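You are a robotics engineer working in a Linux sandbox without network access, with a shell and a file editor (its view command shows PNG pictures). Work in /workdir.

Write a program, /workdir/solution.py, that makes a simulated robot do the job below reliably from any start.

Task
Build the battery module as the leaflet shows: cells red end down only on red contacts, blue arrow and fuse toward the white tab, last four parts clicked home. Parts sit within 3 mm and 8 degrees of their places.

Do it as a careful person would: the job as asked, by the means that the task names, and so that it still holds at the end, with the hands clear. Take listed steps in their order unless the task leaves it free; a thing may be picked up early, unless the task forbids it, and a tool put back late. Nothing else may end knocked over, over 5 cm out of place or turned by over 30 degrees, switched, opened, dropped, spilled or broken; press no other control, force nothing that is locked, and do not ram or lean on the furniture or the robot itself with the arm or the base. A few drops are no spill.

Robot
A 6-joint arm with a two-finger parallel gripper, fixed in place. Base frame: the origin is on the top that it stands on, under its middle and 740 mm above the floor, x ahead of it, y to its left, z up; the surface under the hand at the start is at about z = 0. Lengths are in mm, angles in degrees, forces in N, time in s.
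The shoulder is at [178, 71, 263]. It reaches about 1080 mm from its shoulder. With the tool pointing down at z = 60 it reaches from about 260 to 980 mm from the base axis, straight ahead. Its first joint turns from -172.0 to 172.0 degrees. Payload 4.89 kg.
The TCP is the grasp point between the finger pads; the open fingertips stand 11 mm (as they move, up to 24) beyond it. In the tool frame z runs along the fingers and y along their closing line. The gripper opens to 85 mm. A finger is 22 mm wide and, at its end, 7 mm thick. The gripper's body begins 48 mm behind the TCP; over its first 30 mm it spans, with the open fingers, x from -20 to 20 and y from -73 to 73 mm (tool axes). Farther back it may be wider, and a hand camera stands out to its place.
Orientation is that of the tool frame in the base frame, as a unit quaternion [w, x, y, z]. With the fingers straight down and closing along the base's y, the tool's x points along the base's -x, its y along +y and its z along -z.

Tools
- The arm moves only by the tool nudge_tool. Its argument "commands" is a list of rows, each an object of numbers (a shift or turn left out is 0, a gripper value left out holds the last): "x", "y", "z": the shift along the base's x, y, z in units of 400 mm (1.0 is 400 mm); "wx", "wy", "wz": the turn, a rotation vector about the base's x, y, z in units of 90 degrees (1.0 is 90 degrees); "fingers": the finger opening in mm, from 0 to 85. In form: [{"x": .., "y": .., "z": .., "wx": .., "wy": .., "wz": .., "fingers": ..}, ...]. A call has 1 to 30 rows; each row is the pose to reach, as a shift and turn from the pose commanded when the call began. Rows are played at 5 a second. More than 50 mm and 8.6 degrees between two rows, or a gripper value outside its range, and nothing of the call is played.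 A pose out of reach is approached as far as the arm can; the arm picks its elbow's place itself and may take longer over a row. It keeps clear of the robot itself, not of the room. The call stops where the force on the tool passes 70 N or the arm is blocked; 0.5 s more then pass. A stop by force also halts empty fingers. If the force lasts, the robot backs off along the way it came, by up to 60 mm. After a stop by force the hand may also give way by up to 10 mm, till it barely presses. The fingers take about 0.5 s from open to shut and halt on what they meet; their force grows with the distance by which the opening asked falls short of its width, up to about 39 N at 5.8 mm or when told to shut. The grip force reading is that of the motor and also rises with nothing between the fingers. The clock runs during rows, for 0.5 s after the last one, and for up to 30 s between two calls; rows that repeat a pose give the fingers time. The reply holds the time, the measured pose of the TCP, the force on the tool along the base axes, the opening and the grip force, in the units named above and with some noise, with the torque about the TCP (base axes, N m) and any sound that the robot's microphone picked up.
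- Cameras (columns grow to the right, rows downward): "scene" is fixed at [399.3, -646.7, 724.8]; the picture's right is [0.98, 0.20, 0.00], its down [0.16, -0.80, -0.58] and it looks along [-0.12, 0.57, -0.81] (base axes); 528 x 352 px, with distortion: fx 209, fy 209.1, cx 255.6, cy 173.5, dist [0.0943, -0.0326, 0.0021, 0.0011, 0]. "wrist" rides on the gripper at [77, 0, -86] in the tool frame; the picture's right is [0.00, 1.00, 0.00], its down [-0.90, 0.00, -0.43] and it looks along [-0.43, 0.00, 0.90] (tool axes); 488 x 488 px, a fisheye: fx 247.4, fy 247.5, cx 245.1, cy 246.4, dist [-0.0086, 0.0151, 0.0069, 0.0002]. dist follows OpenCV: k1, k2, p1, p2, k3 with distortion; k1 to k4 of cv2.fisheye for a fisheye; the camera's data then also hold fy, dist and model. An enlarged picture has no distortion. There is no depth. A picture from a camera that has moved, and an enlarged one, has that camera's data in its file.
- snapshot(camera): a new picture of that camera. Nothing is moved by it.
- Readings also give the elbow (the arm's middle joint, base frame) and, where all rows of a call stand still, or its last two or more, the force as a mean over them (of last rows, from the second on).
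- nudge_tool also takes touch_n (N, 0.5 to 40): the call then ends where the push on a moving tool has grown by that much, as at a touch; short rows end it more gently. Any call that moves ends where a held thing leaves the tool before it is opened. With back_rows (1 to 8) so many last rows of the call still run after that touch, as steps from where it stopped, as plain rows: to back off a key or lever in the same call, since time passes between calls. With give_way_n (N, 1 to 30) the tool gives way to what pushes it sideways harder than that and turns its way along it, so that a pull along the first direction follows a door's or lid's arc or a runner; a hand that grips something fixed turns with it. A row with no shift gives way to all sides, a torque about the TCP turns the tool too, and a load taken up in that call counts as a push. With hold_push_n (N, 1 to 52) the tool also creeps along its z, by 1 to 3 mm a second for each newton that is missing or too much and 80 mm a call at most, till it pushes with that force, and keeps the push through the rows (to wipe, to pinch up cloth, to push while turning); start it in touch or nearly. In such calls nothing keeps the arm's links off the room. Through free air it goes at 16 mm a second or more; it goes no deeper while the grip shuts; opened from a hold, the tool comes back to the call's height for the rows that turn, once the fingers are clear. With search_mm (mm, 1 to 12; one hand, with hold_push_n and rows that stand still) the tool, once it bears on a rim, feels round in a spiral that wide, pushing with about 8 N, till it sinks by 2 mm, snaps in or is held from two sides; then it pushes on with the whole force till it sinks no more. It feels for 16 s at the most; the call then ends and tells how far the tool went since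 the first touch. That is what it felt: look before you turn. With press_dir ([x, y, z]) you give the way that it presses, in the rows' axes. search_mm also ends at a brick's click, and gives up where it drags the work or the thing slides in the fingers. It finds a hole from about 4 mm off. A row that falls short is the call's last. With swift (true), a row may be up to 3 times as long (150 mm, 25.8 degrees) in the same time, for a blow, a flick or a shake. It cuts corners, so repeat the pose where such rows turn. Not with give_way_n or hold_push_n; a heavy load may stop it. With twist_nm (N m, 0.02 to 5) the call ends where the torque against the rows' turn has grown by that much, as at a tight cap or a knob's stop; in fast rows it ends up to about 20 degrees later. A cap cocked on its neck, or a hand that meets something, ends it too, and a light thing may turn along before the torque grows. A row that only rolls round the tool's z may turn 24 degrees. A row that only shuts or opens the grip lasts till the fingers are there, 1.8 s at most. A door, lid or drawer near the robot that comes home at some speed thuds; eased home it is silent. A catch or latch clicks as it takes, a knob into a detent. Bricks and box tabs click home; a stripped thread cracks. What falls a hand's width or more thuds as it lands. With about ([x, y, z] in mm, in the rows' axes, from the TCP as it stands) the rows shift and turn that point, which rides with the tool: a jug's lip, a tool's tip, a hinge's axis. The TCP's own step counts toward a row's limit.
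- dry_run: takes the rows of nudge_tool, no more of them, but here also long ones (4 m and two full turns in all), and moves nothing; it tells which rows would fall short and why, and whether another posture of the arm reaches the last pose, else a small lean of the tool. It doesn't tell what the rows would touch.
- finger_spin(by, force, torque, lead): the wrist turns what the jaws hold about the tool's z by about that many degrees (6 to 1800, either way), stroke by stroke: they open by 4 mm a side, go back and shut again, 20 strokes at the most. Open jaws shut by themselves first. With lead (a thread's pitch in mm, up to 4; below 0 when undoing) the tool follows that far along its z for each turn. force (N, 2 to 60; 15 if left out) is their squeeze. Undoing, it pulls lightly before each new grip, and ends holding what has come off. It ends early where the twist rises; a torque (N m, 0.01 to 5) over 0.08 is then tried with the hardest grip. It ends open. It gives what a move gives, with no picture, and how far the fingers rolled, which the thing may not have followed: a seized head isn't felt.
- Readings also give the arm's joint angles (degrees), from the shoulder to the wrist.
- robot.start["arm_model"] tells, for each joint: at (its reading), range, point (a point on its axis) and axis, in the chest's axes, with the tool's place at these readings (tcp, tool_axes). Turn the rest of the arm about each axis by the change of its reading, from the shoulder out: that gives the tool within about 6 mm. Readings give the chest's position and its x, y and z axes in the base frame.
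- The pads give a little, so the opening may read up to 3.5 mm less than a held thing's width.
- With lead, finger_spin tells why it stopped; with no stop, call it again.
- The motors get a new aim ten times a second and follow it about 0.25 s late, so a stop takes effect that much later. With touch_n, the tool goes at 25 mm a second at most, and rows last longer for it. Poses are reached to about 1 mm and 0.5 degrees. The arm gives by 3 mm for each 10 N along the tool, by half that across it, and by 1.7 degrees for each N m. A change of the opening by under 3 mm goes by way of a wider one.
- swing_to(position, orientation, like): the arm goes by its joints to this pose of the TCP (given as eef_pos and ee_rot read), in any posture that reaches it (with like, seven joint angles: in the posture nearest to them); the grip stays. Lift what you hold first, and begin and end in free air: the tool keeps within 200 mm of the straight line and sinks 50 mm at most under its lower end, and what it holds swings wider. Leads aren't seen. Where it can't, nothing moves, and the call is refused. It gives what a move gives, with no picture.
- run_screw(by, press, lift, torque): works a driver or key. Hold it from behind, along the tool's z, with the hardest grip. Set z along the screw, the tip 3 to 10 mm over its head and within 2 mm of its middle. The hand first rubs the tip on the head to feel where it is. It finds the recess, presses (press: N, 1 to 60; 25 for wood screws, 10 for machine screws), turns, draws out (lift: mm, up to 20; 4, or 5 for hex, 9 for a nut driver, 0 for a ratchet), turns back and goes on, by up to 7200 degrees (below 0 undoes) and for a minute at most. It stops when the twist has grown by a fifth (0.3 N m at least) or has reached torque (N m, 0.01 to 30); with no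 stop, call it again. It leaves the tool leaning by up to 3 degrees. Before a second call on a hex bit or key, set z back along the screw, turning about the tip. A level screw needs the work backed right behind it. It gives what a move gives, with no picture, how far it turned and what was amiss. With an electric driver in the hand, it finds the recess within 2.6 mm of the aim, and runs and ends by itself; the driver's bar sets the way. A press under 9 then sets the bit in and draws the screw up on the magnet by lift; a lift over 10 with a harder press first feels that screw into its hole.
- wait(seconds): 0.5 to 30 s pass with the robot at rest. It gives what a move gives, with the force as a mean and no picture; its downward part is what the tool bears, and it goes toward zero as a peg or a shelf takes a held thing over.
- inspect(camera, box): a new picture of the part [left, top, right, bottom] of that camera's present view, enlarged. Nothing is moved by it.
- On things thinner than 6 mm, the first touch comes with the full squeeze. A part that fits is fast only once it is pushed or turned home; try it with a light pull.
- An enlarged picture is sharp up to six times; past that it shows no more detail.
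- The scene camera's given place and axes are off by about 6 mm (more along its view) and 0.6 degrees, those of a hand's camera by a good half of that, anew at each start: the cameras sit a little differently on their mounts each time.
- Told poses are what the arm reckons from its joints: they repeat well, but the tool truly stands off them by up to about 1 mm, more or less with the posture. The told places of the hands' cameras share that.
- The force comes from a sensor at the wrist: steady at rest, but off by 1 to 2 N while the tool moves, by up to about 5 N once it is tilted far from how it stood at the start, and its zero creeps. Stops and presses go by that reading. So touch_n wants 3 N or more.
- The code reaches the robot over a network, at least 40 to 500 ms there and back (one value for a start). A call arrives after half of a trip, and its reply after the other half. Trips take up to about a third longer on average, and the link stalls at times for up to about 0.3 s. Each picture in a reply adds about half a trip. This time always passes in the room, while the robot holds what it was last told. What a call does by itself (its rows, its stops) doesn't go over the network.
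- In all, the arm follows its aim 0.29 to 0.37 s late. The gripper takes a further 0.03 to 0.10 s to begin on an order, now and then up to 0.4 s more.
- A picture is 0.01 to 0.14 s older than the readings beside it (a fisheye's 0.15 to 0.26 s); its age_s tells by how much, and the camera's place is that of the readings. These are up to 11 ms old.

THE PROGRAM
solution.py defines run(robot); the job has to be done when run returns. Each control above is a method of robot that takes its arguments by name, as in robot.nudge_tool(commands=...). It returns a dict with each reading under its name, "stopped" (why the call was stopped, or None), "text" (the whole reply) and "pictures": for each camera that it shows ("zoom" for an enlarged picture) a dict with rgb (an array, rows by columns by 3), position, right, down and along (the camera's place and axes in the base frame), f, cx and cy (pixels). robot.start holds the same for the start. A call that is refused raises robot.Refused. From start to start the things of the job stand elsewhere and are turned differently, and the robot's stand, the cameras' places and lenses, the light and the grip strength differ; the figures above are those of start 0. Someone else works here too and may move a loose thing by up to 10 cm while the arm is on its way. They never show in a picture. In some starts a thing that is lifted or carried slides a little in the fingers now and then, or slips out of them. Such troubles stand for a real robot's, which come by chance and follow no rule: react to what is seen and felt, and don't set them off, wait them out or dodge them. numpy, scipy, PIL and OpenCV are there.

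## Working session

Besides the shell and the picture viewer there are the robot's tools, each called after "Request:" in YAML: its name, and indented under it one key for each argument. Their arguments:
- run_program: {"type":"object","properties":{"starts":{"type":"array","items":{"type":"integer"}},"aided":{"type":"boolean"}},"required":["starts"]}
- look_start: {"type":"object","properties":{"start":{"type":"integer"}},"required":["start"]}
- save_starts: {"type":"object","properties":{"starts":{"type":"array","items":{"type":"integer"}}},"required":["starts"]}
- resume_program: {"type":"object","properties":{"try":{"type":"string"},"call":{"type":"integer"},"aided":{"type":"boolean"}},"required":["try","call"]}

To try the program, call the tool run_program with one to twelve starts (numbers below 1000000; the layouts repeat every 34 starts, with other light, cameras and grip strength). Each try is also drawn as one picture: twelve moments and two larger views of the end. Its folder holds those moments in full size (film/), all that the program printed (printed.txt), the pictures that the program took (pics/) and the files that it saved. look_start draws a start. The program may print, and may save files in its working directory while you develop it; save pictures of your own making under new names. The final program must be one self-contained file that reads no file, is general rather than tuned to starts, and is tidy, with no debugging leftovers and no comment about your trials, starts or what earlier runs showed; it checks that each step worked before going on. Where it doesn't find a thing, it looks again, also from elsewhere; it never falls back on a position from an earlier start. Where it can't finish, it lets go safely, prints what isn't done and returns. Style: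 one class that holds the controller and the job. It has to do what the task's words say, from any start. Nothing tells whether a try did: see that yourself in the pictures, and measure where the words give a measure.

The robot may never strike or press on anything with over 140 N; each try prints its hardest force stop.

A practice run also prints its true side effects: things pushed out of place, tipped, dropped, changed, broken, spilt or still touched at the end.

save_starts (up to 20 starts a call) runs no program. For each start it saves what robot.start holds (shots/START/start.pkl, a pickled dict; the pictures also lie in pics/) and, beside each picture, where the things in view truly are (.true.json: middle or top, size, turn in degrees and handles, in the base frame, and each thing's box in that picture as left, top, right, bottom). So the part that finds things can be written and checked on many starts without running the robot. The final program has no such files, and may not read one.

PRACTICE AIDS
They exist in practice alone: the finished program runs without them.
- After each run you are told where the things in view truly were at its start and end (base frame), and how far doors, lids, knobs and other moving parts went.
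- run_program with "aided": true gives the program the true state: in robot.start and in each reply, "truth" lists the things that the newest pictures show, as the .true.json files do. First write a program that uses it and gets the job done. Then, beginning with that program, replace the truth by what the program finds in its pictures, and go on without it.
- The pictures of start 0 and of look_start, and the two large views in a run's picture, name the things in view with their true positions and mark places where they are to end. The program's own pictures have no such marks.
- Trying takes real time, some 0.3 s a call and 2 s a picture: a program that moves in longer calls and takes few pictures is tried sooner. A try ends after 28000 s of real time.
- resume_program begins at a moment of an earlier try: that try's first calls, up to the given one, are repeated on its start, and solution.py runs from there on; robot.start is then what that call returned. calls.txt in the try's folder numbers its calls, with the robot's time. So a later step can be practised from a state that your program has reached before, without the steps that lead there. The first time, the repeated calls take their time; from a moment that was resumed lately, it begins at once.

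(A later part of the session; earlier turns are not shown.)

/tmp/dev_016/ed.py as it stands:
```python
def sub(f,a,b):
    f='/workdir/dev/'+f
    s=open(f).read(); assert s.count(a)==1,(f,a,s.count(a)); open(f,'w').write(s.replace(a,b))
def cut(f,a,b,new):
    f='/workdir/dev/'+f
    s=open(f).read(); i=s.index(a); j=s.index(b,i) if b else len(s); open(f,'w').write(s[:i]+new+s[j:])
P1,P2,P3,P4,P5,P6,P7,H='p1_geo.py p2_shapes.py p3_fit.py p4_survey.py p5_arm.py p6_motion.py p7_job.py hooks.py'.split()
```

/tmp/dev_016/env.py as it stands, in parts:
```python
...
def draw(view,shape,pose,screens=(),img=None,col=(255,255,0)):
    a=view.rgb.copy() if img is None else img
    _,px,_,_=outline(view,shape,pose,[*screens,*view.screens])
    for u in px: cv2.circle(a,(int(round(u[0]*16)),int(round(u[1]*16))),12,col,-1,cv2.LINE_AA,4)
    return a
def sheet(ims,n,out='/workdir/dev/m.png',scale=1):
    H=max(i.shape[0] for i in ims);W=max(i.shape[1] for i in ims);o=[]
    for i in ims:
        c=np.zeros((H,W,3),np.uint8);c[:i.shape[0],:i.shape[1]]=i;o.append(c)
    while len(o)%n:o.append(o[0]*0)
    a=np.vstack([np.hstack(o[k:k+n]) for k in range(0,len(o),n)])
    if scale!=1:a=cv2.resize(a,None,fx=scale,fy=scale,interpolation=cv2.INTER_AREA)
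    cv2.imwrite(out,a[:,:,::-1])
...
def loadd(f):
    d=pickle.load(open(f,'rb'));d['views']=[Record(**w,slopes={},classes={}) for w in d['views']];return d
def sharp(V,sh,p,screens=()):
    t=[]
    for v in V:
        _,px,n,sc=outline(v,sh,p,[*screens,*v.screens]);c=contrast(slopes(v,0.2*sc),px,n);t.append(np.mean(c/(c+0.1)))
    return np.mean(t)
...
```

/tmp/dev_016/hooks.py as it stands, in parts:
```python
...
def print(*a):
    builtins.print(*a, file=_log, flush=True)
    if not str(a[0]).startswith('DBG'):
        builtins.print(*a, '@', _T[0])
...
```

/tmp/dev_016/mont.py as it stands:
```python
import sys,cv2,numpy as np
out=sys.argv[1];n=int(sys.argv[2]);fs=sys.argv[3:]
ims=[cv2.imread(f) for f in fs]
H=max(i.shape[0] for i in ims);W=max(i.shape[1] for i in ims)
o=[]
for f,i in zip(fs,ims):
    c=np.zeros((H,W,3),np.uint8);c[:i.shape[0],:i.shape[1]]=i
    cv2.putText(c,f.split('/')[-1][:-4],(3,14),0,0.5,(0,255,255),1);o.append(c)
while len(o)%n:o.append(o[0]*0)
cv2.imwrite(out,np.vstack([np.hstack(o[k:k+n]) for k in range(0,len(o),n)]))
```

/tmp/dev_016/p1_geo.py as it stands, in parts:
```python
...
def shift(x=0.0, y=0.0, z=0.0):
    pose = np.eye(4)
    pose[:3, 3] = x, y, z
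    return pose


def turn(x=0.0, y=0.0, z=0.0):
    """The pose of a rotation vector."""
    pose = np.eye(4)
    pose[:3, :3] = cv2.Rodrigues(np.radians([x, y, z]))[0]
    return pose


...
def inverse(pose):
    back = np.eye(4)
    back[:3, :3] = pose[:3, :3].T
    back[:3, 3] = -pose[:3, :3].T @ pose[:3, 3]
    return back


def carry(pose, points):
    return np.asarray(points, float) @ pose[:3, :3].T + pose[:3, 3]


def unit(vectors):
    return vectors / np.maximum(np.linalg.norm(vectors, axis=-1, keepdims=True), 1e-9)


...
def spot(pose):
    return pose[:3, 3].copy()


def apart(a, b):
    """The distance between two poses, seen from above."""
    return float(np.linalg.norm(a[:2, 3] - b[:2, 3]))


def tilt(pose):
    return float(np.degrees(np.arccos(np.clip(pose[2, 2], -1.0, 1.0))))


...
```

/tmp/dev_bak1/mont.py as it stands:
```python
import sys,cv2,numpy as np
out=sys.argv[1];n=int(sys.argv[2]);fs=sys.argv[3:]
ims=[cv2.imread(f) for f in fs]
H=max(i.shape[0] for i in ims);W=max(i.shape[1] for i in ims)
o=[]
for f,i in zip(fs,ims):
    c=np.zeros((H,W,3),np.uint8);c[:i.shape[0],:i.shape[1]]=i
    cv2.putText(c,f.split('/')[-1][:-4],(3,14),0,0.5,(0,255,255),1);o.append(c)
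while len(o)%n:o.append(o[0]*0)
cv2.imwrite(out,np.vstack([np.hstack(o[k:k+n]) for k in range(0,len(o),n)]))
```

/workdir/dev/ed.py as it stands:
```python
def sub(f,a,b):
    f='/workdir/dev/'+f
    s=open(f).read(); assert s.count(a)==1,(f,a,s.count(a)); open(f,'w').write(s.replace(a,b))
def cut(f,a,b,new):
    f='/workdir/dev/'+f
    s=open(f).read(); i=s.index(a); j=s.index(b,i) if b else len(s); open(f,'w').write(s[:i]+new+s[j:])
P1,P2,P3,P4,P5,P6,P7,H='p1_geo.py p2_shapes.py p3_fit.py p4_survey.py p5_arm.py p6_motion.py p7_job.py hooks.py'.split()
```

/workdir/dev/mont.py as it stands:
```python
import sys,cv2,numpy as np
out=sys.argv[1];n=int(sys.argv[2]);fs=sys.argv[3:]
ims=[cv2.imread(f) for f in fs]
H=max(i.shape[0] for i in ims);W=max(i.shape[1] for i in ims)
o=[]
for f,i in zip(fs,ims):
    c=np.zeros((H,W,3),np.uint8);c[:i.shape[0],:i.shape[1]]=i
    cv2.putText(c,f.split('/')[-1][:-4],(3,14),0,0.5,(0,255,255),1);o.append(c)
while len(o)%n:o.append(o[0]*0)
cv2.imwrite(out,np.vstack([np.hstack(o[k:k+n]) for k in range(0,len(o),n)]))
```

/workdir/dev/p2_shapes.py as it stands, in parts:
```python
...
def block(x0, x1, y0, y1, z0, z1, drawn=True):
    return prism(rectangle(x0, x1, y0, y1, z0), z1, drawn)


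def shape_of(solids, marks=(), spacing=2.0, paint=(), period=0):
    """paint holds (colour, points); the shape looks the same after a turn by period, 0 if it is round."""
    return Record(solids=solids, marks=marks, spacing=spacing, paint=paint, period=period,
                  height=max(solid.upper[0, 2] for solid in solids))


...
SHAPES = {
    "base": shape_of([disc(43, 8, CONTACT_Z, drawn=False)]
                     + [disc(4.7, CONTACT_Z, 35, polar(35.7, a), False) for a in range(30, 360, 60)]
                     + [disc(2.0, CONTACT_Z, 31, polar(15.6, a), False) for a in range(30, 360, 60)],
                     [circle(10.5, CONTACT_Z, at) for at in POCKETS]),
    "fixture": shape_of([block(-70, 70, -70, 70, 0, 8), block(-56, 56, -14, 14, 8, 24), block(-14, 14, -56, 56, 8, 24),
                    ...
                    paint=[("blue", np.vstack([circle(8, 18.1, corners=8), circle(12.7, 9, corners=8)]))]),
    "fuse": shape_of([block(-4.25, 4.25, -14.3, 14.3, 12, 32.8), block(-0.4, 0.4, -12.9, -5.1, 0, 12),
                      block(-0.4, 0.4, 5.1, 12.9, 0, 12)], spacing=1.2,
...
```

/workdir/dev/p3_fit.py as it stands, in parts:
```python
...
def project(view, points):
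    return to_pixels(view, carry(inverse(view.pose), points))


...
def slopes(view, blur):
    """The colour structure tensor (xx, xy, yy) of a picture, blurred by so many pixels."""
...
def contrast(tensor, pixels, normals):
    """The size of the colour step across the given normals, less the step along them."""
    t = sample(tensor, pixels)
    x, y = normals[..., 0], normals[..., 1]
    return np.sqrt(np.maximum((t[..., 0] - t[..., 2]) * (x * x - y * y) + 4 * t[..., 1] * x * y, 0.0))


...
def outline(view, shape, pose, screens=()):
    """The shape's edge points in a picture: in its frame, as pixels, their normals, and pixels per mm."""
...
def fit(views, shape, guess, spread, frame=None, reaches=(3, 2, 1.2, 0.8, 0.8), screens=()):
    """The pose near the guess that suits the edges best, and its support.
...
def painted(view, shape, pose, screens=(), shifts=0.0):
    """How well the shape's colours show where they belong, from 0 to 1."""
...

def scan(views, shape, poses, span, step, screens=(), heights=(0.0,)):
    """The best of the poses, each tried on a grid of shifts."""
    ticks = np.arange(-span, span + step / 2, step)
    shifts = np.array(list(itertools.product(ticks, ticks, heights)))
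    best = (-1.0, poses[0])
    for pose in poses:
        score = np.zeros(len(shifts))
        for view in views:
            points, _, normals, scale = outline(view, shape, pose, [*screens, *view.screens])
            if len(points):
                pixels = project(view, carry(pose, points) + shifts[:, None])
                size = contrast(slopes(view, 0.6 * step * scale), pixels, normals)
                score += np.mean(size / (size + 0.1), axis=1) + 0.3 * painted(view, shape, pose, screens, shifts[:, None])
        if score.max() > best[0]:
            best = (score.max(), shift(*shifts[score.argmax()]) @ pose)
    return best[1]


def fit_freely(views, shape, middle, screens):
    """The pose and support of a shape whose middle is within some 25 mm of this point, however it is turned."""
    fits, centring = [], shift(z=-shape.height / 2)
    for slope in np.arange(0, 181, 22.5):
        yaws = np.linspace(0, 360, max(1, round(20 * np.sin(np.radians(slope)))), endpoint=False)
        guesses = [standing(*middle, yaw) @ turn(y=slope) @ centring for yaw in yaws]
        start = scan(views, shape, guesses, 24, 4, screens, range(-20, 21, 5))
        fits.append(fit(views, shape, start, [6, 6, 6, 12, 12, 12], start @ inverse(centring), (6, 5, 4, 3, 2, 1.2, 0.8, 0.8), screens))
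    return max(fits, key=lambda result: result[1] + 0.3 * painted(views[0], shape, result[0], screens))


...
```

```bash
cd /workdir; R=runs/017_start124; python3 dev/mont.py dev/m.png 3 $R/d056.jpg $R/d057.jpg $R/d062.jpg $R/d066.jpg $R/d069.jpg $R/d078.jpg; grep "sleeve" $R/log.txt | tail -14 | cut -c1-200
```

```text
DBG stock [('rack', 353, -98, 0.84), ('sleeve', 262, 116, 0.84)] missing {}
DBG STEP 8 sleeve t 1411.8
DBG 90 t1419 locate sleeve 0.11 [272.8 126.4  13. ] tilt 0.0 [0.11] | true-est [ 3.2 -1.4  3. ] tilt 90 yaw 131.0
DBG 91 t1427 locate sleeve 0.14 [272.7 126.5  13. ] tilt 0.0 [0.14] | true-est [ 3.3 -1.5  3. ] tilt 90 yaw 131.0
DBG 92 t1427 free sleeve 0.69 [275.1 125.7  15.8] tilt 90.3 | true-est [ 0.9 -0.7  0.2] tilt 90 yaw 131.0
DBG grip sleeve lean 15 room 2.75 suits False open 46
DBG 93 t1433 locate sleeve 0.70 [275.  125.8  15.8] tilt 90.0 [0.7] | true-est [ 1.  -0.8  0.2] tilt 90 yaw 131.0
DBG 94 t1451 in hand sleeve 0.61 [ 465.  -422.4   61.2] tilt 90.2 [-0.5 -1.  -0.1] [-0.  -0.3 -0.2] | true-est [ 1.  -1.6  0.8] tilt 90 yaw 90.0
DBG 95 t1466 in hand sleeve 0.86 [ 464.8 -421.8   41.1] tilt 1.6 [-0.6 -0.8 -0.1] [-0.1 -1.5 -0.1] | true-est [ 0.2 -1.2  0.9] tilt 178 yaw 14.0
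DBG 96 t1483 locate sleeve 0.74 [ 464.3 -423.2   13. ] tilt 0.0 [0.74] 
DBG grip sleeve lean 0 room 3.0 suits True open 46
DBG 97 t1487 locate sleeve 0.70 [ 464.3 -423.2   13. ] tilt 0.0 [0.7] 
DBG 98 t1499 in hand sleeve 0.62 [ 571.7 -274.1  156.2] tilt 0.1 [-0.5  0.3  0.6] [-0.   0.1  0. ] | true-est [ 1.3 -0.9  0.8] tilt 180 yaw 30.0
DBG 99 t1513 built sleeve 0.70 [ 571.3 -274.4   97.3] tilt 0.3 [ 0.  -0.1 -0.6] [ 0.2 -0.3  0.2] | true-est [ 0.7 -0.6  0.7] tilt 180 yaw 30.0
```

View /workdir/dev/m.png

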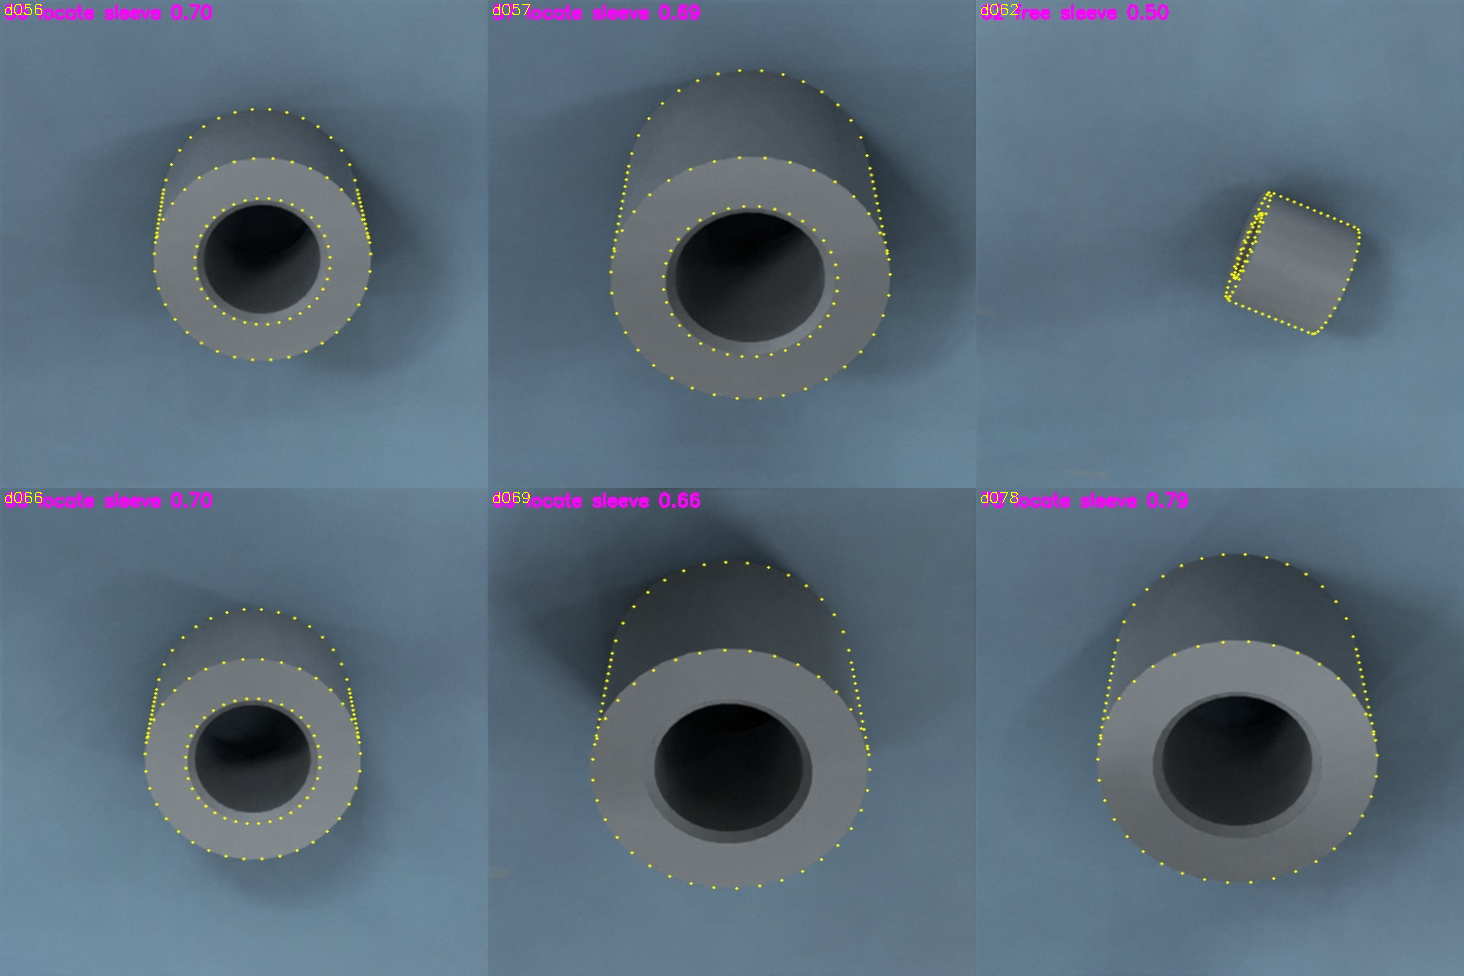

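```bash
cd /workdir; cat > dev/t_hand.py <<'E'
exec(open('/workdir/dev/env.py').read())
import re
def cases(pattern='runs/01[6-9]*', kinds=None):
    out=[]
    for d in sorted(glob.glob('/workdir/'+pattern)):
        for l in open(d+'/log.txt'):
            m=re.match(r'DBG (\d+) t\d+ in hand (.*?) (\d\.\d\d) \[(.*?)\].*true-est \[(.*?)\] tilt (\d+)',l)
            if m and (not kinds or m[2] in kinds):
                c=np.array(m[4].split(),float); e=np.array(m[5].split(),float)
                if np.linalg.norm(e)>40: continue
                x=loadd(f'{d}/d{int(m[1]):03d}.pkl'); x.update(name=f'{d[-12:]}/{m[1]}',true=c+e,ttilt=float(m[6]),old=e,sup=float(m[3]))
                out.append(x)
    return out
def centre(x,pose): return carry(pose,[0,0,SHAPES[x['kind']].height/2])
if __name__=='__main__':
    C=cases(); print(len(C))
    for k in SHAPES:
        X=[x for x in C if x['kind']==k]
        if not X: continue
        prior=np.array([x['tool'][:3,:3].T@(x['true']-centre(x,x['tool']@x['held'].in_hand)) for x in X])
        old=np.array([x['tool'][:3,:3].T@x['old'] for x in X])
        print(k,len(X),'prior med',np.median(prior,0),'mad',np.median(abs(prior-np.median(prior,0)),0)*1.5,'| fit med',np.median(old,0),'mad',np.median(abs(old-np.median(old,0)),0)*1.5)
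        for x,p,o in zip(X,prior,old):
            if np.linalg.norm(p-np.median(prior,0))>3 or np.linalg.norm(o)>3: print('     ',x['name'],'lean',x['held'].grip.lean,'prior err',p,'fit err',o,x['sup'],'tilt true/prior/fit',x['ttilt'],round(tilt(x['tool']@x['held'].in_hand)),round(tilt(x['pose'])))
E
python3 dev/t_hand.py
```

```text
580
cell 406 prior med [-0.14  0.11 -0.1 ] mad [0.98 0.49 0.59] | fit med [ 0.08  0.06 -0.6 ] mad [0.93 0.96 0.74]
      016_start105/22 lean 50 prior err [-2.11  0.76  0.09] fit err [-2.    0.7  -2.29] 0.91 tilt true/prior/fit 90.0 90 91
      016_start105/23 lean 38 prior err [-3.32  0.35  1.38] fit err [-1.9   0.3  -0.79] 0.87 tilt true/prior/fit 180.0 180 180
      016_start105/31 lean 50 prior err [-2.77  0.85  0.13] fit err [-2.06  0.7  -2.37] 0.91 tilt true/prior/fit 90.0 90 90
      016_start105/32 lean 38 prior err [-3.98  0.65  1.42] fit err [-1.54  0.2  -1.46] 0.83 tilt true/prior/fit 180.0 180 180
      016_start105/47 lean 38 prior err [-1.44 -0.68  2.7 ] fit err [ 2.05 -0.14 -1.44] 0.75 tilt true/prior/fit 176.0 180 176
      016_start116/3 lean 0 prior err [-1.64  0.9   2.39] fit err [-0.99  0.56 -1.4 ] 0.85 tilt true/prior/fit 0.0 0 0
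      016_start118/11 lean 0 prior err [ 0.08 -0.18 17.8 ] fit err [-0.31 -1.24 12.1 ] 0.46 tilt true/prior/fit 0.0 0 0
      016_start118/12 lean 0 prior err [-0.29 -0.5  15.22] fit err [-0.93 -0.75  2.8 ] 0.6 tilt true/prior/fit 0.0 0 2
      016_start118/34 lean 0 prior err [0.55 0.31 3.  ] fit err [ 0.08  1.06 -0.5 ] 0.86 tilt true/prior/fit 179.0 180 179
      016_start124/19 lean 38 prior err [ 0.58 -0.79  2.75] fit err [-0.69 -1.28  0.73] 0.65 tilt true/prior/fit 176.0 179 176
      016_start124/28 lean 38 prior err [-0.48  0.14  0.86] fit err [-2.17 -0.59 -7.18] 0.8 tilt true/prior/fit 179.0 180 170
      017_start105/49 lean -42 prior err [ 2.86 -0.9   0.27] fit err [ 2.41 -1.1  -2.8 ] 0.94 tilt true/prior/fit 1.0 0 1
      017_start108/3 lean 0 prior err [ 0.17 -1.09  3.01] fit err [ 0.7  -0.21 -1.3 ] 0.86 tilt true/prior/fit 0.0 0 0
      017_start113/48 lean 0 prior err [ 0.99 -0.11  3.7 ] fit err [-0.37 -0.93  0.7 ] 0.9 tilt true/prior/fit 0.0 0 0
      017_start116/26 lean 38 prior err [-2.25  0.77  2.53] fit err [-2.35  1.41  1.86] 0.7 tilt true/prior/fit 179.0 180 179
      017_start116/40 lean 50 prior err [-0.12  0.81 -0.37] fit err [ 0.21 -0.48 -3.08] 0.87 tilt true/prior/fit 90.0 90 91
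      017_start123/35 lean 0 prior err [0.72 0.25 3.7 ] fit err [ 1.5  0.2 -0.7] 0.91 tilt true/prior/fit 0.0 0 0
      017_start124/50 lean 0 prior err [-2.07 -1.19  4.1 ] fit err [-0.61 -1.96 -0.4 ] 0.88 tilt true/prior/fit 3.0 0 3
      017_start159/34 lean 38 prior err [ 0.15 -0.81  0.95] fit err [ 2.74  0.11 -1.37] 0.83 tilt true/prior/fit 179.0 180 179
      017_start165/26 lean 38 prior err [-2.35  0.2   2.18] fit err [-2.38 -0.27  1.51] 0.7 tilt true/prior/fit 179.0 180 180
bus plate 21 prior med [ 0.35  0.01 -1.25] mad [0.83 0.69 0.3 ] | fit med [ 0.12 -0.2  -1.8 ] mad [0.95 0.89 0.3 ]
      016_start107/46 lean 0 prior err [-0.76  0.01  4.25] fit err [-0.9 -0.4 -0.6] 0.79 tilt true/prior/fit 0.0 0 1
      016_start123/48 lean 0 prior err [ 0.38 -0.06  3.25] fit err [ 0.7  -0.32 -1.7 ] 0.83 tilt true/prior/fit 0.0 0 0
      016_start124/48 lean 0 prior err [-1.06  0.47  4.55] fit err [-0.51  1.35 -2.19] 0.77 tilt true/prior/fit 1.0 0 1
sleeve 36 prior med [ 0.35 -0.04 -0.1 ] mad [0.72 0.5  0.43] | fit med [ 0.23 -0.36 -0.4 ] mad [0.89 1.19 0.37]
board 22 prior med [-0.14  0.02  0.02] mad [1.19 0.54 0.54] | fit med [-0.05  0.03 -0.2 ] mad [0.82 0.92 0.33]
cap 25 prior med [-0.12  0.26 -0.05] mad [1.26 0.5  0.6 ] | fit med [ 0.21  0.2  -0.79] mad [0.71 0.64 0.44]
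fuse 29 prior med [-0.24 -0.03  0.15] mad [0.76 0.47 1.05] | fit med [ 1.  -0.1 -1.4] mad [1.34 1.11 1.51]
      016_start119/91 lean 30 prior err [ 1.79 -0.34  5.39] fit err [ 0.27 -0.9  -0.52] 0.86 tilt true/prior/fit 5.0 0 5
      016_start129/75 lean 30 prior err [-0.71  0.15  0.92] fit err [ 3.2   0.9  -2.06] 0.8 tilt true/prior/fit 0.0 0 1
      016_start132/67 lean 30 prior err [-0.39  0.38  1.23] fit err [ 2.42  0.34 -3.6 ] 0.77 tilt true/prior/fit 0.0 0 1
      017_start105/75 lean 30 prior err [-0.53  0.05 -0.39] fit err [ 2.77 -0.39 -2.41] 0.77 tilt true/prior/fit 0.0 0 1
      017_start105/76 lean 30 prior err [ 3.86 -0.57  0.85] fit err [ 1.96  0.57 -1.43] 0.86 tilt true/prior/fit 87.0 90 88
      017_start108/69 lean -30 prior err [-0.18  0.52  0.3 ] fit err [ 1.76 -0.43 -3.47] 0.47 tilt true/prior/fit 4.0 0 0
      017_start108/70 lean -30 prior err [ 2.11  0.17 -4.31] fit err [ 1.44 -0.8  -2.72] 0.72 tilt true/prior/fit 4.0 0 1
      017_start113/68 lean 30 prior err [ 0.27 -0.12 -0.88] fit err [ 1.41  0.22 -4.38] 0.85 tilt true/prior/fit 0.0 0 1
      017_start116/73 lean 30 prior err [-3.44  0.2   2.31] fit err [-1.71 -0.1   2.84] 0.81 tilt true/prior/fit 1.0 0 3
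      017_start159/64 lean 30 prior err [-0.24  0.13 -1.02] fit err [ 3.4  -0.43 -4.51] 0.85 tilt true/prior/fit 1.0 0 0
      017_start159/65 lean 30 prior err [ 2.86 -0.95 -4.72] fit err [ 1.89 -0.92 -3.64] 0.87 tilt true/prior/fit 89.0 90 89
      017_start159/68 lean 38 prior err [-0.25 -0.93  0.15] fit err [-1.73 -1.24 -5.75] 0.89 tilt true/prior/fit 0.0 0 17
      017_start164/65 lean 30 prior err [-1.29  0.3   1.01] fit err [ 2.42 -0.13 -2.21] 0.86 tilt true/prior/fit 1.0 0 1
case 25 prior med [ 0.26 -0.84  0.14] mad [0.66 0.98 0.76] | fit med [ 0.48 -0.56 -0.69] mad [1.15 0.85 0.88]
      016_start119/95 lean 0 prior err [ 0.48 -0.89 10.1 ] fit err [-0.9 -0.9 -1.1] 0.54 tilt true/prior/fit 0.0 0 1
      016_start129/79 lean 0 prior err [ 0.27 -0.9   0.3 ] fit err [ 1.1  0.2 -3.6] 0.46 tilt true/prior/fit 0.0 0 0
      017_start108/74 lean 0 prior err [-0.04  0.69  0.65] fit err [ 0.48 -0.6  -3.2 ] 0.49 tilt true/prior/fit 0.0 0 0
      017_start118/92 lean 0 prior err [ 0.06 -0.79  3.39] fit err [-0.5  0.2 -0.7] 0.53 tilt true/prior/fit 0.0 0 0
      017_start118/95 lean 0 prior err [  0.81 -12.94  24.06] fit err [  5.44 -12.71   4.32] 0.1 tilt true/prior/fit 10.0 1 5
      017_start118/96 lean 0 prior err [  1.53 -12.78  23.95] fit err [  3.33 -12.24  23.59] 0.09 tilt true/prior/fit 10.0 0 1
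      017_start118/97 lean 0 prior err [  0.98 -11.81  23.42] fit err [  2.7  -11.36  23.13] 0.09 tilt true/prior/fit 9.0 0 0
      017_start118/98 lean 0 prior err [  0.43 -11.65  23.41] fit err [  2.24 -10.91  23.71] 0.1 tilt true/prior/fit 9.0 0 1
lid 16 prior med [0.09 0.1  0.05] mad [0.51 0.49 0.53] | fit med [-0.2   0.05 -0.58] mad [1.13 0.93 0.48]
```

```bash
cd /workdir; cat > /tmp/tf.py <<'E'
exec(open('/workdir/dev/t_hand.py').read().split("if __name__")[0])
C=[x for x in cases(kinds=['fuse'])]
good=[]
for x in C:
    p=x['tool']@x['held'].in_hand
    if np.linalg.norm(x['true']-centre(x,p))<1.8 and abs(x['ttilt']-tilt(p))<2.5:
        x['prior']=p; good.append(x)
print(len(good),[x['held'].grip.lean for x in good])
def make(t=4.25,w=14.3,b=12,top=32.8,tip=0,y0=5.1,y1=12.9,bt=0.4):
    return shape_of([block(-t,t,-w,w,b,top),block(-bt,bt,-y1,-y0,tip,b),block(-bt,bt,y0,y1,tip,b)],spacing=1.2,period=180)
P=dict(t=4.25,w=14.3,b=12,top=32.8,tip=0,y0=5.1,y1=12.9)
for step in (0.4,0.3,0.2,0.2,0.1,0.1):
    for x in good:
        v=x['views'][0]; c=centre(x,x['prior']); ray=unit(c-spot(v.pose)); yy=x['tool'][:3,1]; xx=unit(np.cross(yy,ray))
        F=np.eye(4);F[:3,:3]=np.column_stack([xx,np.cross(ray,xx),ray]);F[:3,3]=c
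        x['p']=fit(x['views'],make(**P),x['prior'],[1.5,1.5,0,0,0,0.5],F,(2,1.2,0.8))[0]
    for k in P:
        sc=[np.mean([sharp(x['views'],make(**{**P,k:P[k]+j*step}),x['p']) for x in good]) for j in(-2,-1,0,1,2)];P[k]=round(P[k]+(np.argmax(sc)-2)*step,2)
    print({k:float(v) for k,v in P.items()},max(sc))
ims=[]
for x in good[:9]:
    ims.append(draw(x['views'][0],make(**P),x['p']))
sheet(ims,3)
E
python3 /tmp/tf.py
```

```text
20 [-30, 30, 0, 0, -30, 30, 30, 30, 38, 30, 0, 0, 0, 38, 30, 30, 30, 38, -45, 30]
{'t': 4.25, 'w': 14.3, 'b': 12.4, 'top': 32.4, 'tip': 0.0, 'y0': 5.1, 'y1': 12.9} 0.5207374593212418
{'t': 4.25, 'w': 14.3, 'b': 12.4, 'top': 32.4, 'tip': 0.3, 'y0': 5.1, 'y1': 12.9} 0.54816272832988
{'t': 4.25, 'w': 14.1, 'b': 12.2, 'top': 32.4, 'tip': 0.3, 'y0': 5.1, 'y1': 12.9} 0.5541697358053946
{'t': 4.25, 'w': 14.1, 'b': 12.2, 'top': 32.4, 'tip': 0.1, 'y0': 5.1, 'y1': 12.9} 0.5638155206985132
{'t': 4.25, 'w': 14.1, 'b': 12.1, 'top': 32.4, 'tip': 0.1, 'y0': 5.0, 'y1': 12.9} 0.5650884193152883
{'t': 4.25, 'w': 14.1, 'b': 12.1, 'top': 32.3, 'tip': 0.1, 'y0': 5.0, 'y1': 12.9} 0.5649149382521451
```

View /workdir/dev/m.png

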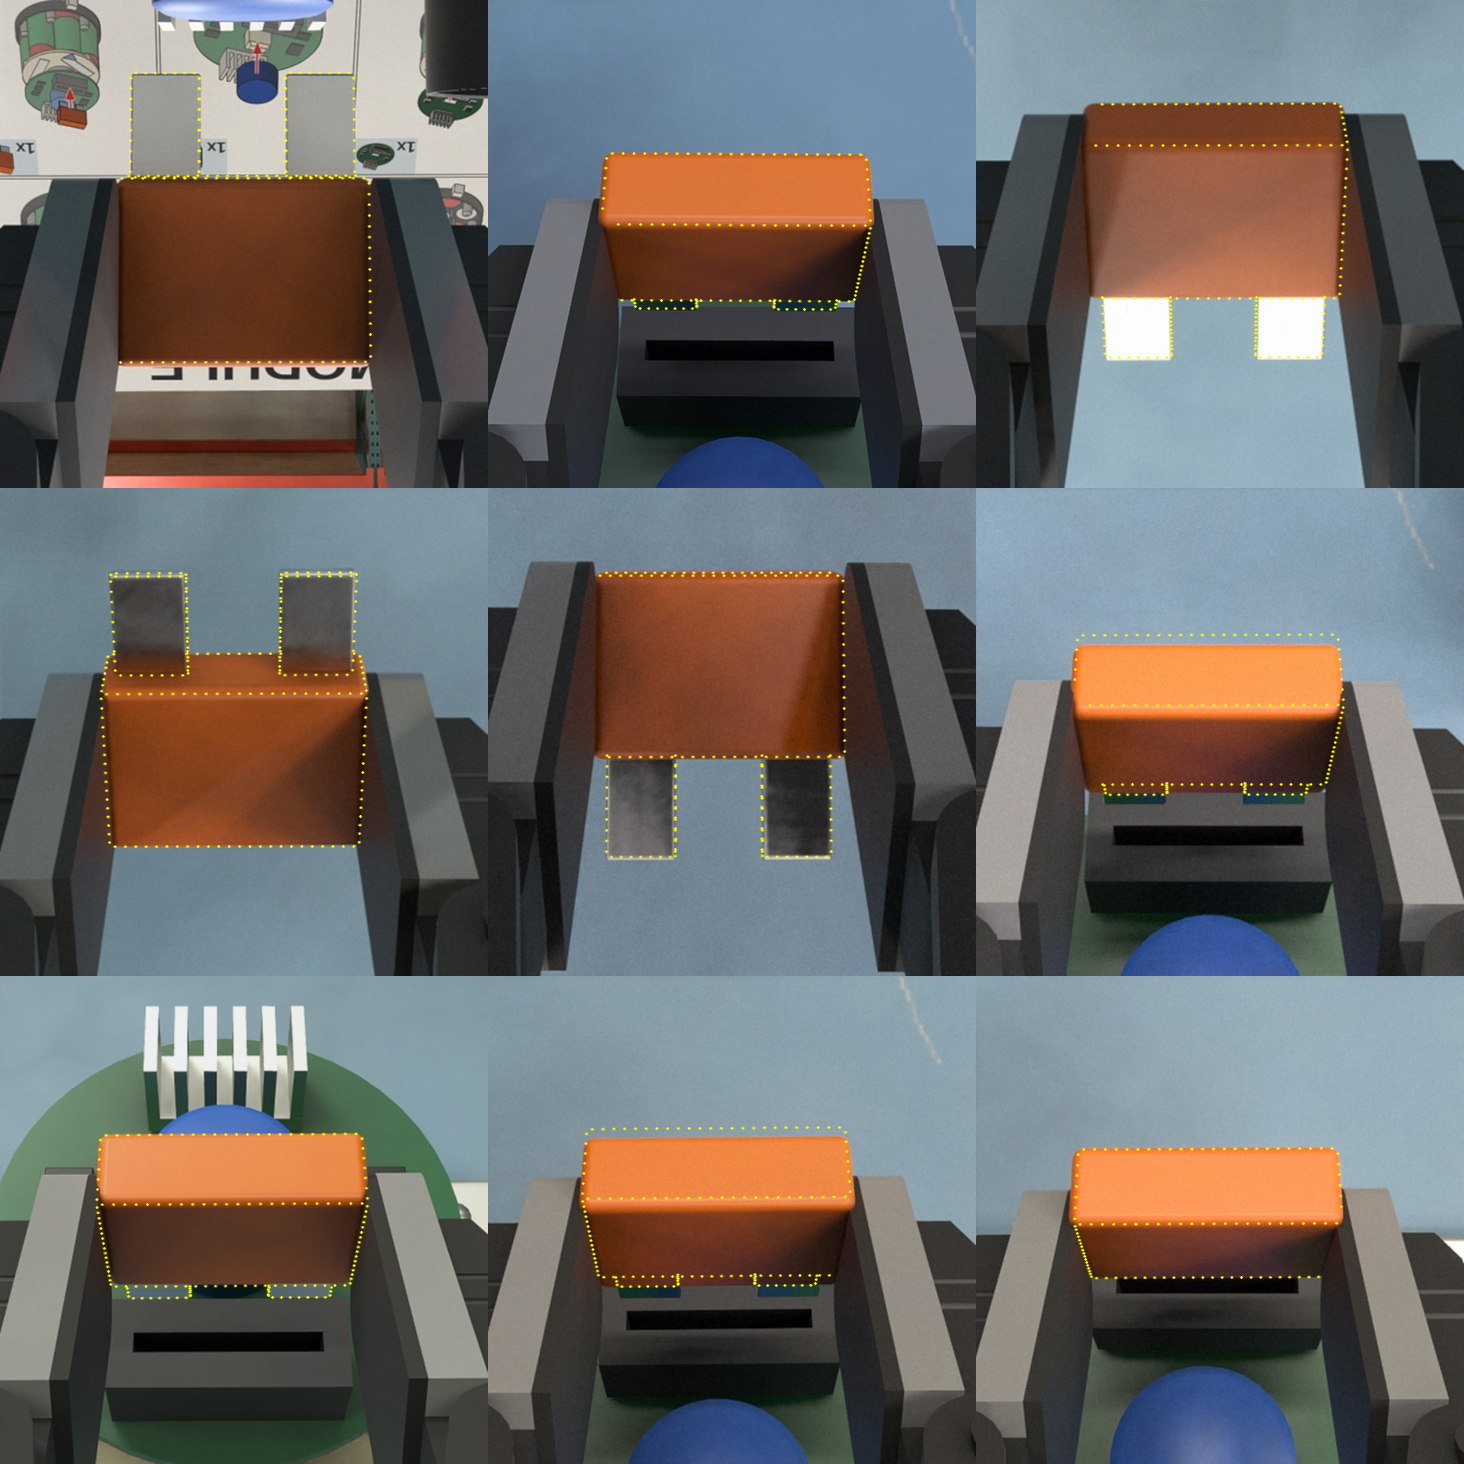

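```bash
cd /workdir; cp -r dev /tmp/dev_017; cat > /tmp/e2.py <<'E'
exec(open('/workdir/dev/ed.py').read())
cut(P3,'def scan(views','def fit_freely','''def likeness(views, shape, pose, shifts, step, screens=()):
    """How well edges and colours suit the shape at each of the shifts from the pose, which lie a step apart."""
    score = np.zeros(len(shifts))
    for view in views:
        points, _, normals, scale = outline(view, shape, pose, [*screens, *view.screens])
        if len(points):
            pixels = project(view, carry(pose, points) + shifts[:, None])
            size = contrast(slopes(view, 0.6 * step * scale), pixels, normals)
            score += np.mean(size / (size + 0.1), axis=1) + 0.3 * painted(view, shape, pose, screens, shifts[:, None])
    return score


def scan(views, shape, poses, span, step, screens=(), heights=(0.0,)):
    """The best of the poses, each tried on a grid of shifts."""
    ticks = np.arange(-span, span + step / 2, step)
    shifts = np.array(list(itertools.product(ticks, ticks, heights)))
    scores = np.array([likeness(views, shape, pose, shifts, step, screens) for pose in poses])
    number, place = np.unravel_index(scores.argmax(), scores.shape)
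    return shift(*shifts[place]) @ poses[number]


def fit_in_hand(view, shape, guess, pivot):
    """The pose and support of a held shape, which may have slid along the pads and swung about the pivot's y."""
    slides = np.array(list(itertools.product(np.arange(-12, 12.1, 0.75), [0.0], np.arange(-3, 30.1, 1.5))))
    lengths, swings = np.linalg.norm(slides, axis=1), np.arange(-12, 13, 3)
    scores = np.array([likeness([view], shape, pivot @ turn(y=swing) @ inverse(pivot) @ guess, slides @ pivot[:3, :3].T, 0.75)
                       - 0.004 * abs(swing) - 0.004 * lengths for swing in swings])
    results = []
    for reach, play, charge in ((2.4, 3, 0.0), (np.inf, np.inf, 0.05)):
        near = np.where((lengths < reach) & (np.abs(swings)[:, None] <= play), scores, -1.0)
        swing, slide = np.unravel_index(near.argmax(), near.shape)
        frame = pivot @ shift(*slides[slide])
        start = frame @ turn(y=swings[swing]) @ inverse(pivot) @ guess
        pose, support = fit([view], shape, start, [1, 1, 1, 1, 2, 1], frame, (1.5, 1.2, 0.8, 0.8))
        results.append((support - charge, pose))
    support, pose = max(results, key=lambda result: result[0])
    return pose, support


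''')
sub(P2,'block(-4.25, 4.25, -14.3, 14.3, 12, 32.8)','block(-4.25, 4.25, -14.15, 14.15, 12.1, 32.4)')
E
python3 /tmp/e2.py; cat > dev/t_hand2.py <<'E'
exec(open('/workdir/dev/t_hand.py').read().split("if __name__")[0])
from multiprocessing import Pool
C=cases(kinds=sys.argv[1:] or None)
cells=[x for x in C if x['kind']=='cell']
C=[x for x in C if x['kind']!='cell']+[x for k,x in enumerate(cells) if k%5==0 or np.linalg.norm(x['old'])>3 or np.linalg.norm(x['true']-centre(x,x['tool']@x['held'].in_hand))>3]
def one(k):
    x=C[k];t=time.time()
    p,s=fit_in_hand(x['views'][0],SHAPES[x['kind']],x['tool']@x['held'].in_hand,x['tool']@x['held'].grip.pivot)
    x['views'][0].slopes.clear();x['views'][0].classes.clear()
    return p,s,time.time()-t
cv2.setNumThreads(1)
R=Pool(2).map(one,range(len(C)))
for k in SHAPES:
    X=[(x,r) for x,r in zip(C,R) if x['kind']==k]
    if not X: continue
    prior=np.array([x['tool'][:3,:3].T@(x['true']-centre(x,x['tool']@x['held'].in_hand)) for x,r in X])
    new=np.array([x['tool'][:3,:3].T@(x['true']-centre(x,r[0])) for x,r in X])
    print(k,len(X),'t %.1f'%np.mean([r[2] for x,r in X]),'sup min %.2f med %.2f'%(min(r[1] for x,r in X),np.median([r[1] for x,r in X])),'prior',np.median(prior,0),np.median(abs(prior-np.median(prior,0)),0)*1.5,'| fit',np.median(new,0),np.median(abs(new-np.median(new,0)),0)*1.5)
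    for (x,r),p,o in zip(X,prior,new):
        if np.linalg.norm(p-np.median(prior,0))>4 or np.linalg.norm(o-np.median(new,0))>2.6 or abs(tilt(r[0])-x['ttilt'])>3: print('     ',x['name'],'lean',x['held'].grip.lean,'prior err',p,'fit err',o,round(r[1],2),'tilt true/prior/fit',x['ttilt'],round(tilt(x['tool']@x['held'].in_hand)),round(tilt(r[0])))
E
time python3 dev/t_hand2.py
```

```text
cell 97 t 0.3 sup min 0.60 med 0.90 prior [-0.17  0.11  0.  ] [0.92 0.55 0.55] | fit [ 0.12  0.01 -0.84] [0.91 0.79 0.61]
      016_start105/32 lean 38 prior err [-3.98  0.65  1.42] fit err [-4.28  0.27 -8.36] 0.83 tilt true/prior/fit 180.0 180 168
      016_start116/22 lean 38 prior err [-2.35  0.85  1.78] fit err [-3.11  0.44 -9.69] 0.81 tilt true/prior/fit 180.0 180 168
      016_start118/11 lean 0 prior err [ 0.08 -0.18 17.8 ] fit err [-0.36 -1.23 -0.81] 0.86 tilt true/prior/fit 0.0 0 0
      016_start118/12 lean 0 prior err [-0.29 -0.5  15.22] fit err [-0.02 -0.81 -0.8 ] 0.87 tilt true/prior/fit 0.0 0 0
      016_start129/25 lean 38 prior err [ 0.6  -0.1  -0.43] fit err [-1.68  0.03 -7.49] 0.86 tilt true/prior/fit 180.0 180 168
      016_start132/25 lean 38 prior err [-1.16 -0.09  1.53] fit err [  2.78  -0.05 -17.16] 0.61 tilt true/prior/fit 180.0 180 168
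      017_start105/34 lean 38 prior err [-2.39 -0.01  1.37] fit err [-0.92  0.42  2.18] 0.61 tilt true/prior/fit 180.0 180 177
      017_start105/49 lean -42 prior err [ 2.86 -0.9   0.27] fit err [ 2.43 -1.13 -2.9 ] 0.92 tilt true/prior/fit 1.0 0 1
      017_start116/41 lean 38 prior err [-1.83  0.82  0.77] fit err [  1.24   0.58 -16.43] 0.61 tilt true/prior/fit 180.0 180 168
      017_start124/50 lean 0 prior err [-2.07 -1.19  4.1 ] fit err [-0.94 -1.92  0.36] 0.86 tilt true/prior/fit 3.0 0 3
      017_start165/26 lean 38 prior err [-2.35  0.2   2.18] fit err [-2.48 -0.18  1.93] 0.72 tilt true/prior/fit 179.0 180 179
bus plate 21 t 0.3 sup min 0.69 med 0.79 prior [ 0.35  0.01 -1.25] [0.83 0.69 0.3 ] | fit [ 0.03 -0.26 -1.55] [1.01 1.02 0.47]
      016_start107/46 lean 0 prior err [-0.76  0.01  4.25] fit err [-0.96 -0.41 -0.39] 0.79 tilt true/prior/fit 0.0 0 1
      016_start123/48 lean 0 prior err [ 0.38 -0.06  3.25] fit err [ 0.55 -0.33 -1.44] 0.82 tilt true/prior/fit 0.0 0 1
      016_start124/48 lean 0 prior err [-1.06  0.47  4.55] fit err [-0.57  1.49 -2.07] 0.76 tilt true/prior/fit 1.0 0 1
sleeve 36 t 0.2 sup min 0.50 med 0.67 prior [ 0.35 -0.04 -0.1 ] [0.72 0.5  0.43] | fit [ 0.48 -0.36 -0.52] [0.9  1.24 0.64]
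      017_start124/65 lean 38 prior err [-1.17 -0.2   0.79] fit err [-1.06  0.41 -1.26] 0.84 tilt true/prior/fit 179.0 0 0
      017_start124/95 lean 38 prior err [ 0.43  0.41 -0.2 ] fit err [ 0.61  1.29 -0.22] 0.89 tilt true/prior/fit 178.0 0 1
      017_start124/98 lean 0 prior err [-2.03 -0.29 -0.21] fit err [-1.15 -0.58 -1.37] 0.61 tilt true/prior/fit 180.0 0 0
board 22 t 0.3 sup min 0.65 med 0.72 prior [-0.14  0.02  0.02] [1.19 0.54 0.54] | fit [-0.05  0.05 -0.2 ] [0.82 0.91 0.31]
cap 25 t 0.3 sup min 0.83 med 0.86 prior [-0.12  0.26 -0.05] [1.26 0.5  0.6 ] | fit [ 0.09  0.2  -0.83] [1.19 0.72 0.67]
fuse 29 t 0.3 sup min 0.54 med 0.85 prior [-0.07 -0.03  0.08] [0.77 0.47 1.01] | fit [ 0.18 -0.01 -0.15] [0.9  1.14 1.52]
      016_start119/88 lean 0 prior err [ 1.01 -0.22 -0.41] fit err [ 1.05 -0.04 -0.15] 0.85 tilt true/prior/fit 90.0 90 93
      016_start119/91 lean 30 prior err [ 1.96 -0.34  5.3 ] fit err [ 0.86 -0.77 -1.2 ] 0.82 tilt true/prior/fit 5.0 0 5
      016_start129/75 lean 30 prior err [-0.54  0.15  0.82] fit err [0.18 1.26 2.21] 0.9 tilt true/prior/fit 0.0 0 1
      017_start105/76 lean 30 prior err [ 4.03 -0.57  0.75] fit err [ 1.87  0.61 -1.33] 0.83 tilt true/prior/fit 87.0 90 88
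      017_start108/70 lean -30 prior err [ 1.94  0.17 -4.41] fit err [ 0.64 -0.66 -2.24] 0.86 tilt true/prior/fit 4.0 0 3
      017_start118/83 lean 0 prior err [-0.69 -0.39 -0.12] fit err [-0.56  0.73  1.34] 0.79 tilt true/prior/fit 90.0 90 93
      017_start159/65 lean 30 prior err [ 3.04 -0.95 -4.82] fit err [ 0.33 -1.13 -1.97] 0.81 tilt true/prior/fit 89.0 90 88
      017_start165/67 lean 30 prior err [ 1.12 -1.01 -1.79] fit err [ 2.06 -1.49 -1.83] 0.88 tilt true/prior/fit 0.0 0 2
case 25 t 0.2 sup min 0.16 med 0.63 prior [ 0.26 -0.84  0.14] [0.66 0.98 0.76] | fit [ 0.53 -0.54 -0.43] [1.34 0.82 0.72]
      016_start119/95 lean 0 prior err [ 0.48 -0.89 10.1 ] fit err [-0.98 -0.78 -0.91] 0.6 tilt true/prior/fit 0.0 0 0
      017_start118/95 lean 0 prior err [  0.81 -12.94  24.06] fit err [  6.44 -12.66  -1.31] 0.22 tilt true/prior/fit 10.0 1 4
      017_start118/96 lean 0 prior err [  1.53 -12.78  23.95] fit err [  5.41 -12.64  25.38] 0.16 tilt true/prior/fit 10.0 0 3
      017_start118/97 lean 0 prior err [  0.98 -11.81  23.42] fit err [  3.79 -11.41  23.4 ] 0.21 tilt true/prior/fit 9.0 0 4
      017_start118/98 lean 0 prior err [  0.43 -11.65  23.41] fit err [  5.13 -11.48  -0.62] 0.25 tilt true/prior/fit 9.0 0 4
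lid 16 t 0.2 sup min 0.40 med 0.85 prior [0.09 0.1  0.05] [0.51 0.49 0.53] | fit [ 0.03  0.08 -0.36] [0.89 0.81 0.43]
real	0m38.652s
user	1m9.846s
sys	0m3.768s
```

```bash
cd /workdir; cat > /tmp/tv.py <<'E'
exec(open('/workdir/dev/t_hand.py').read().split("if __name__")[0])
ims=[]
for f in ('016_start132/d025','017_start116/d041','016_start116/d022'):
    x=loadd(f'/workdir/runs/{f}.pkl');v=x['views'][0];g=x['tool']@x['held'].in_hand
    p,s=fit_in_hand(v,SHAPES['cell'],g,x['tool']@x['held'].grip.pivot)
    ims+= [draw(v,SHAPES['cell'],g),draw(v,SHAPES['cell'],x['pose']),draw(v,SHAPES['cell'],p)]
    print([len(outline(v,SHAPES['cell'],q,v.screens)[0]) for q in (g,x['pose'],p)])
sheet(ims,3,scale=0.8)
E
python3 /tmp/tv.py
```

```text
[127, 118, 62]
[131, 113, 47]
[129, 127, 36]
```

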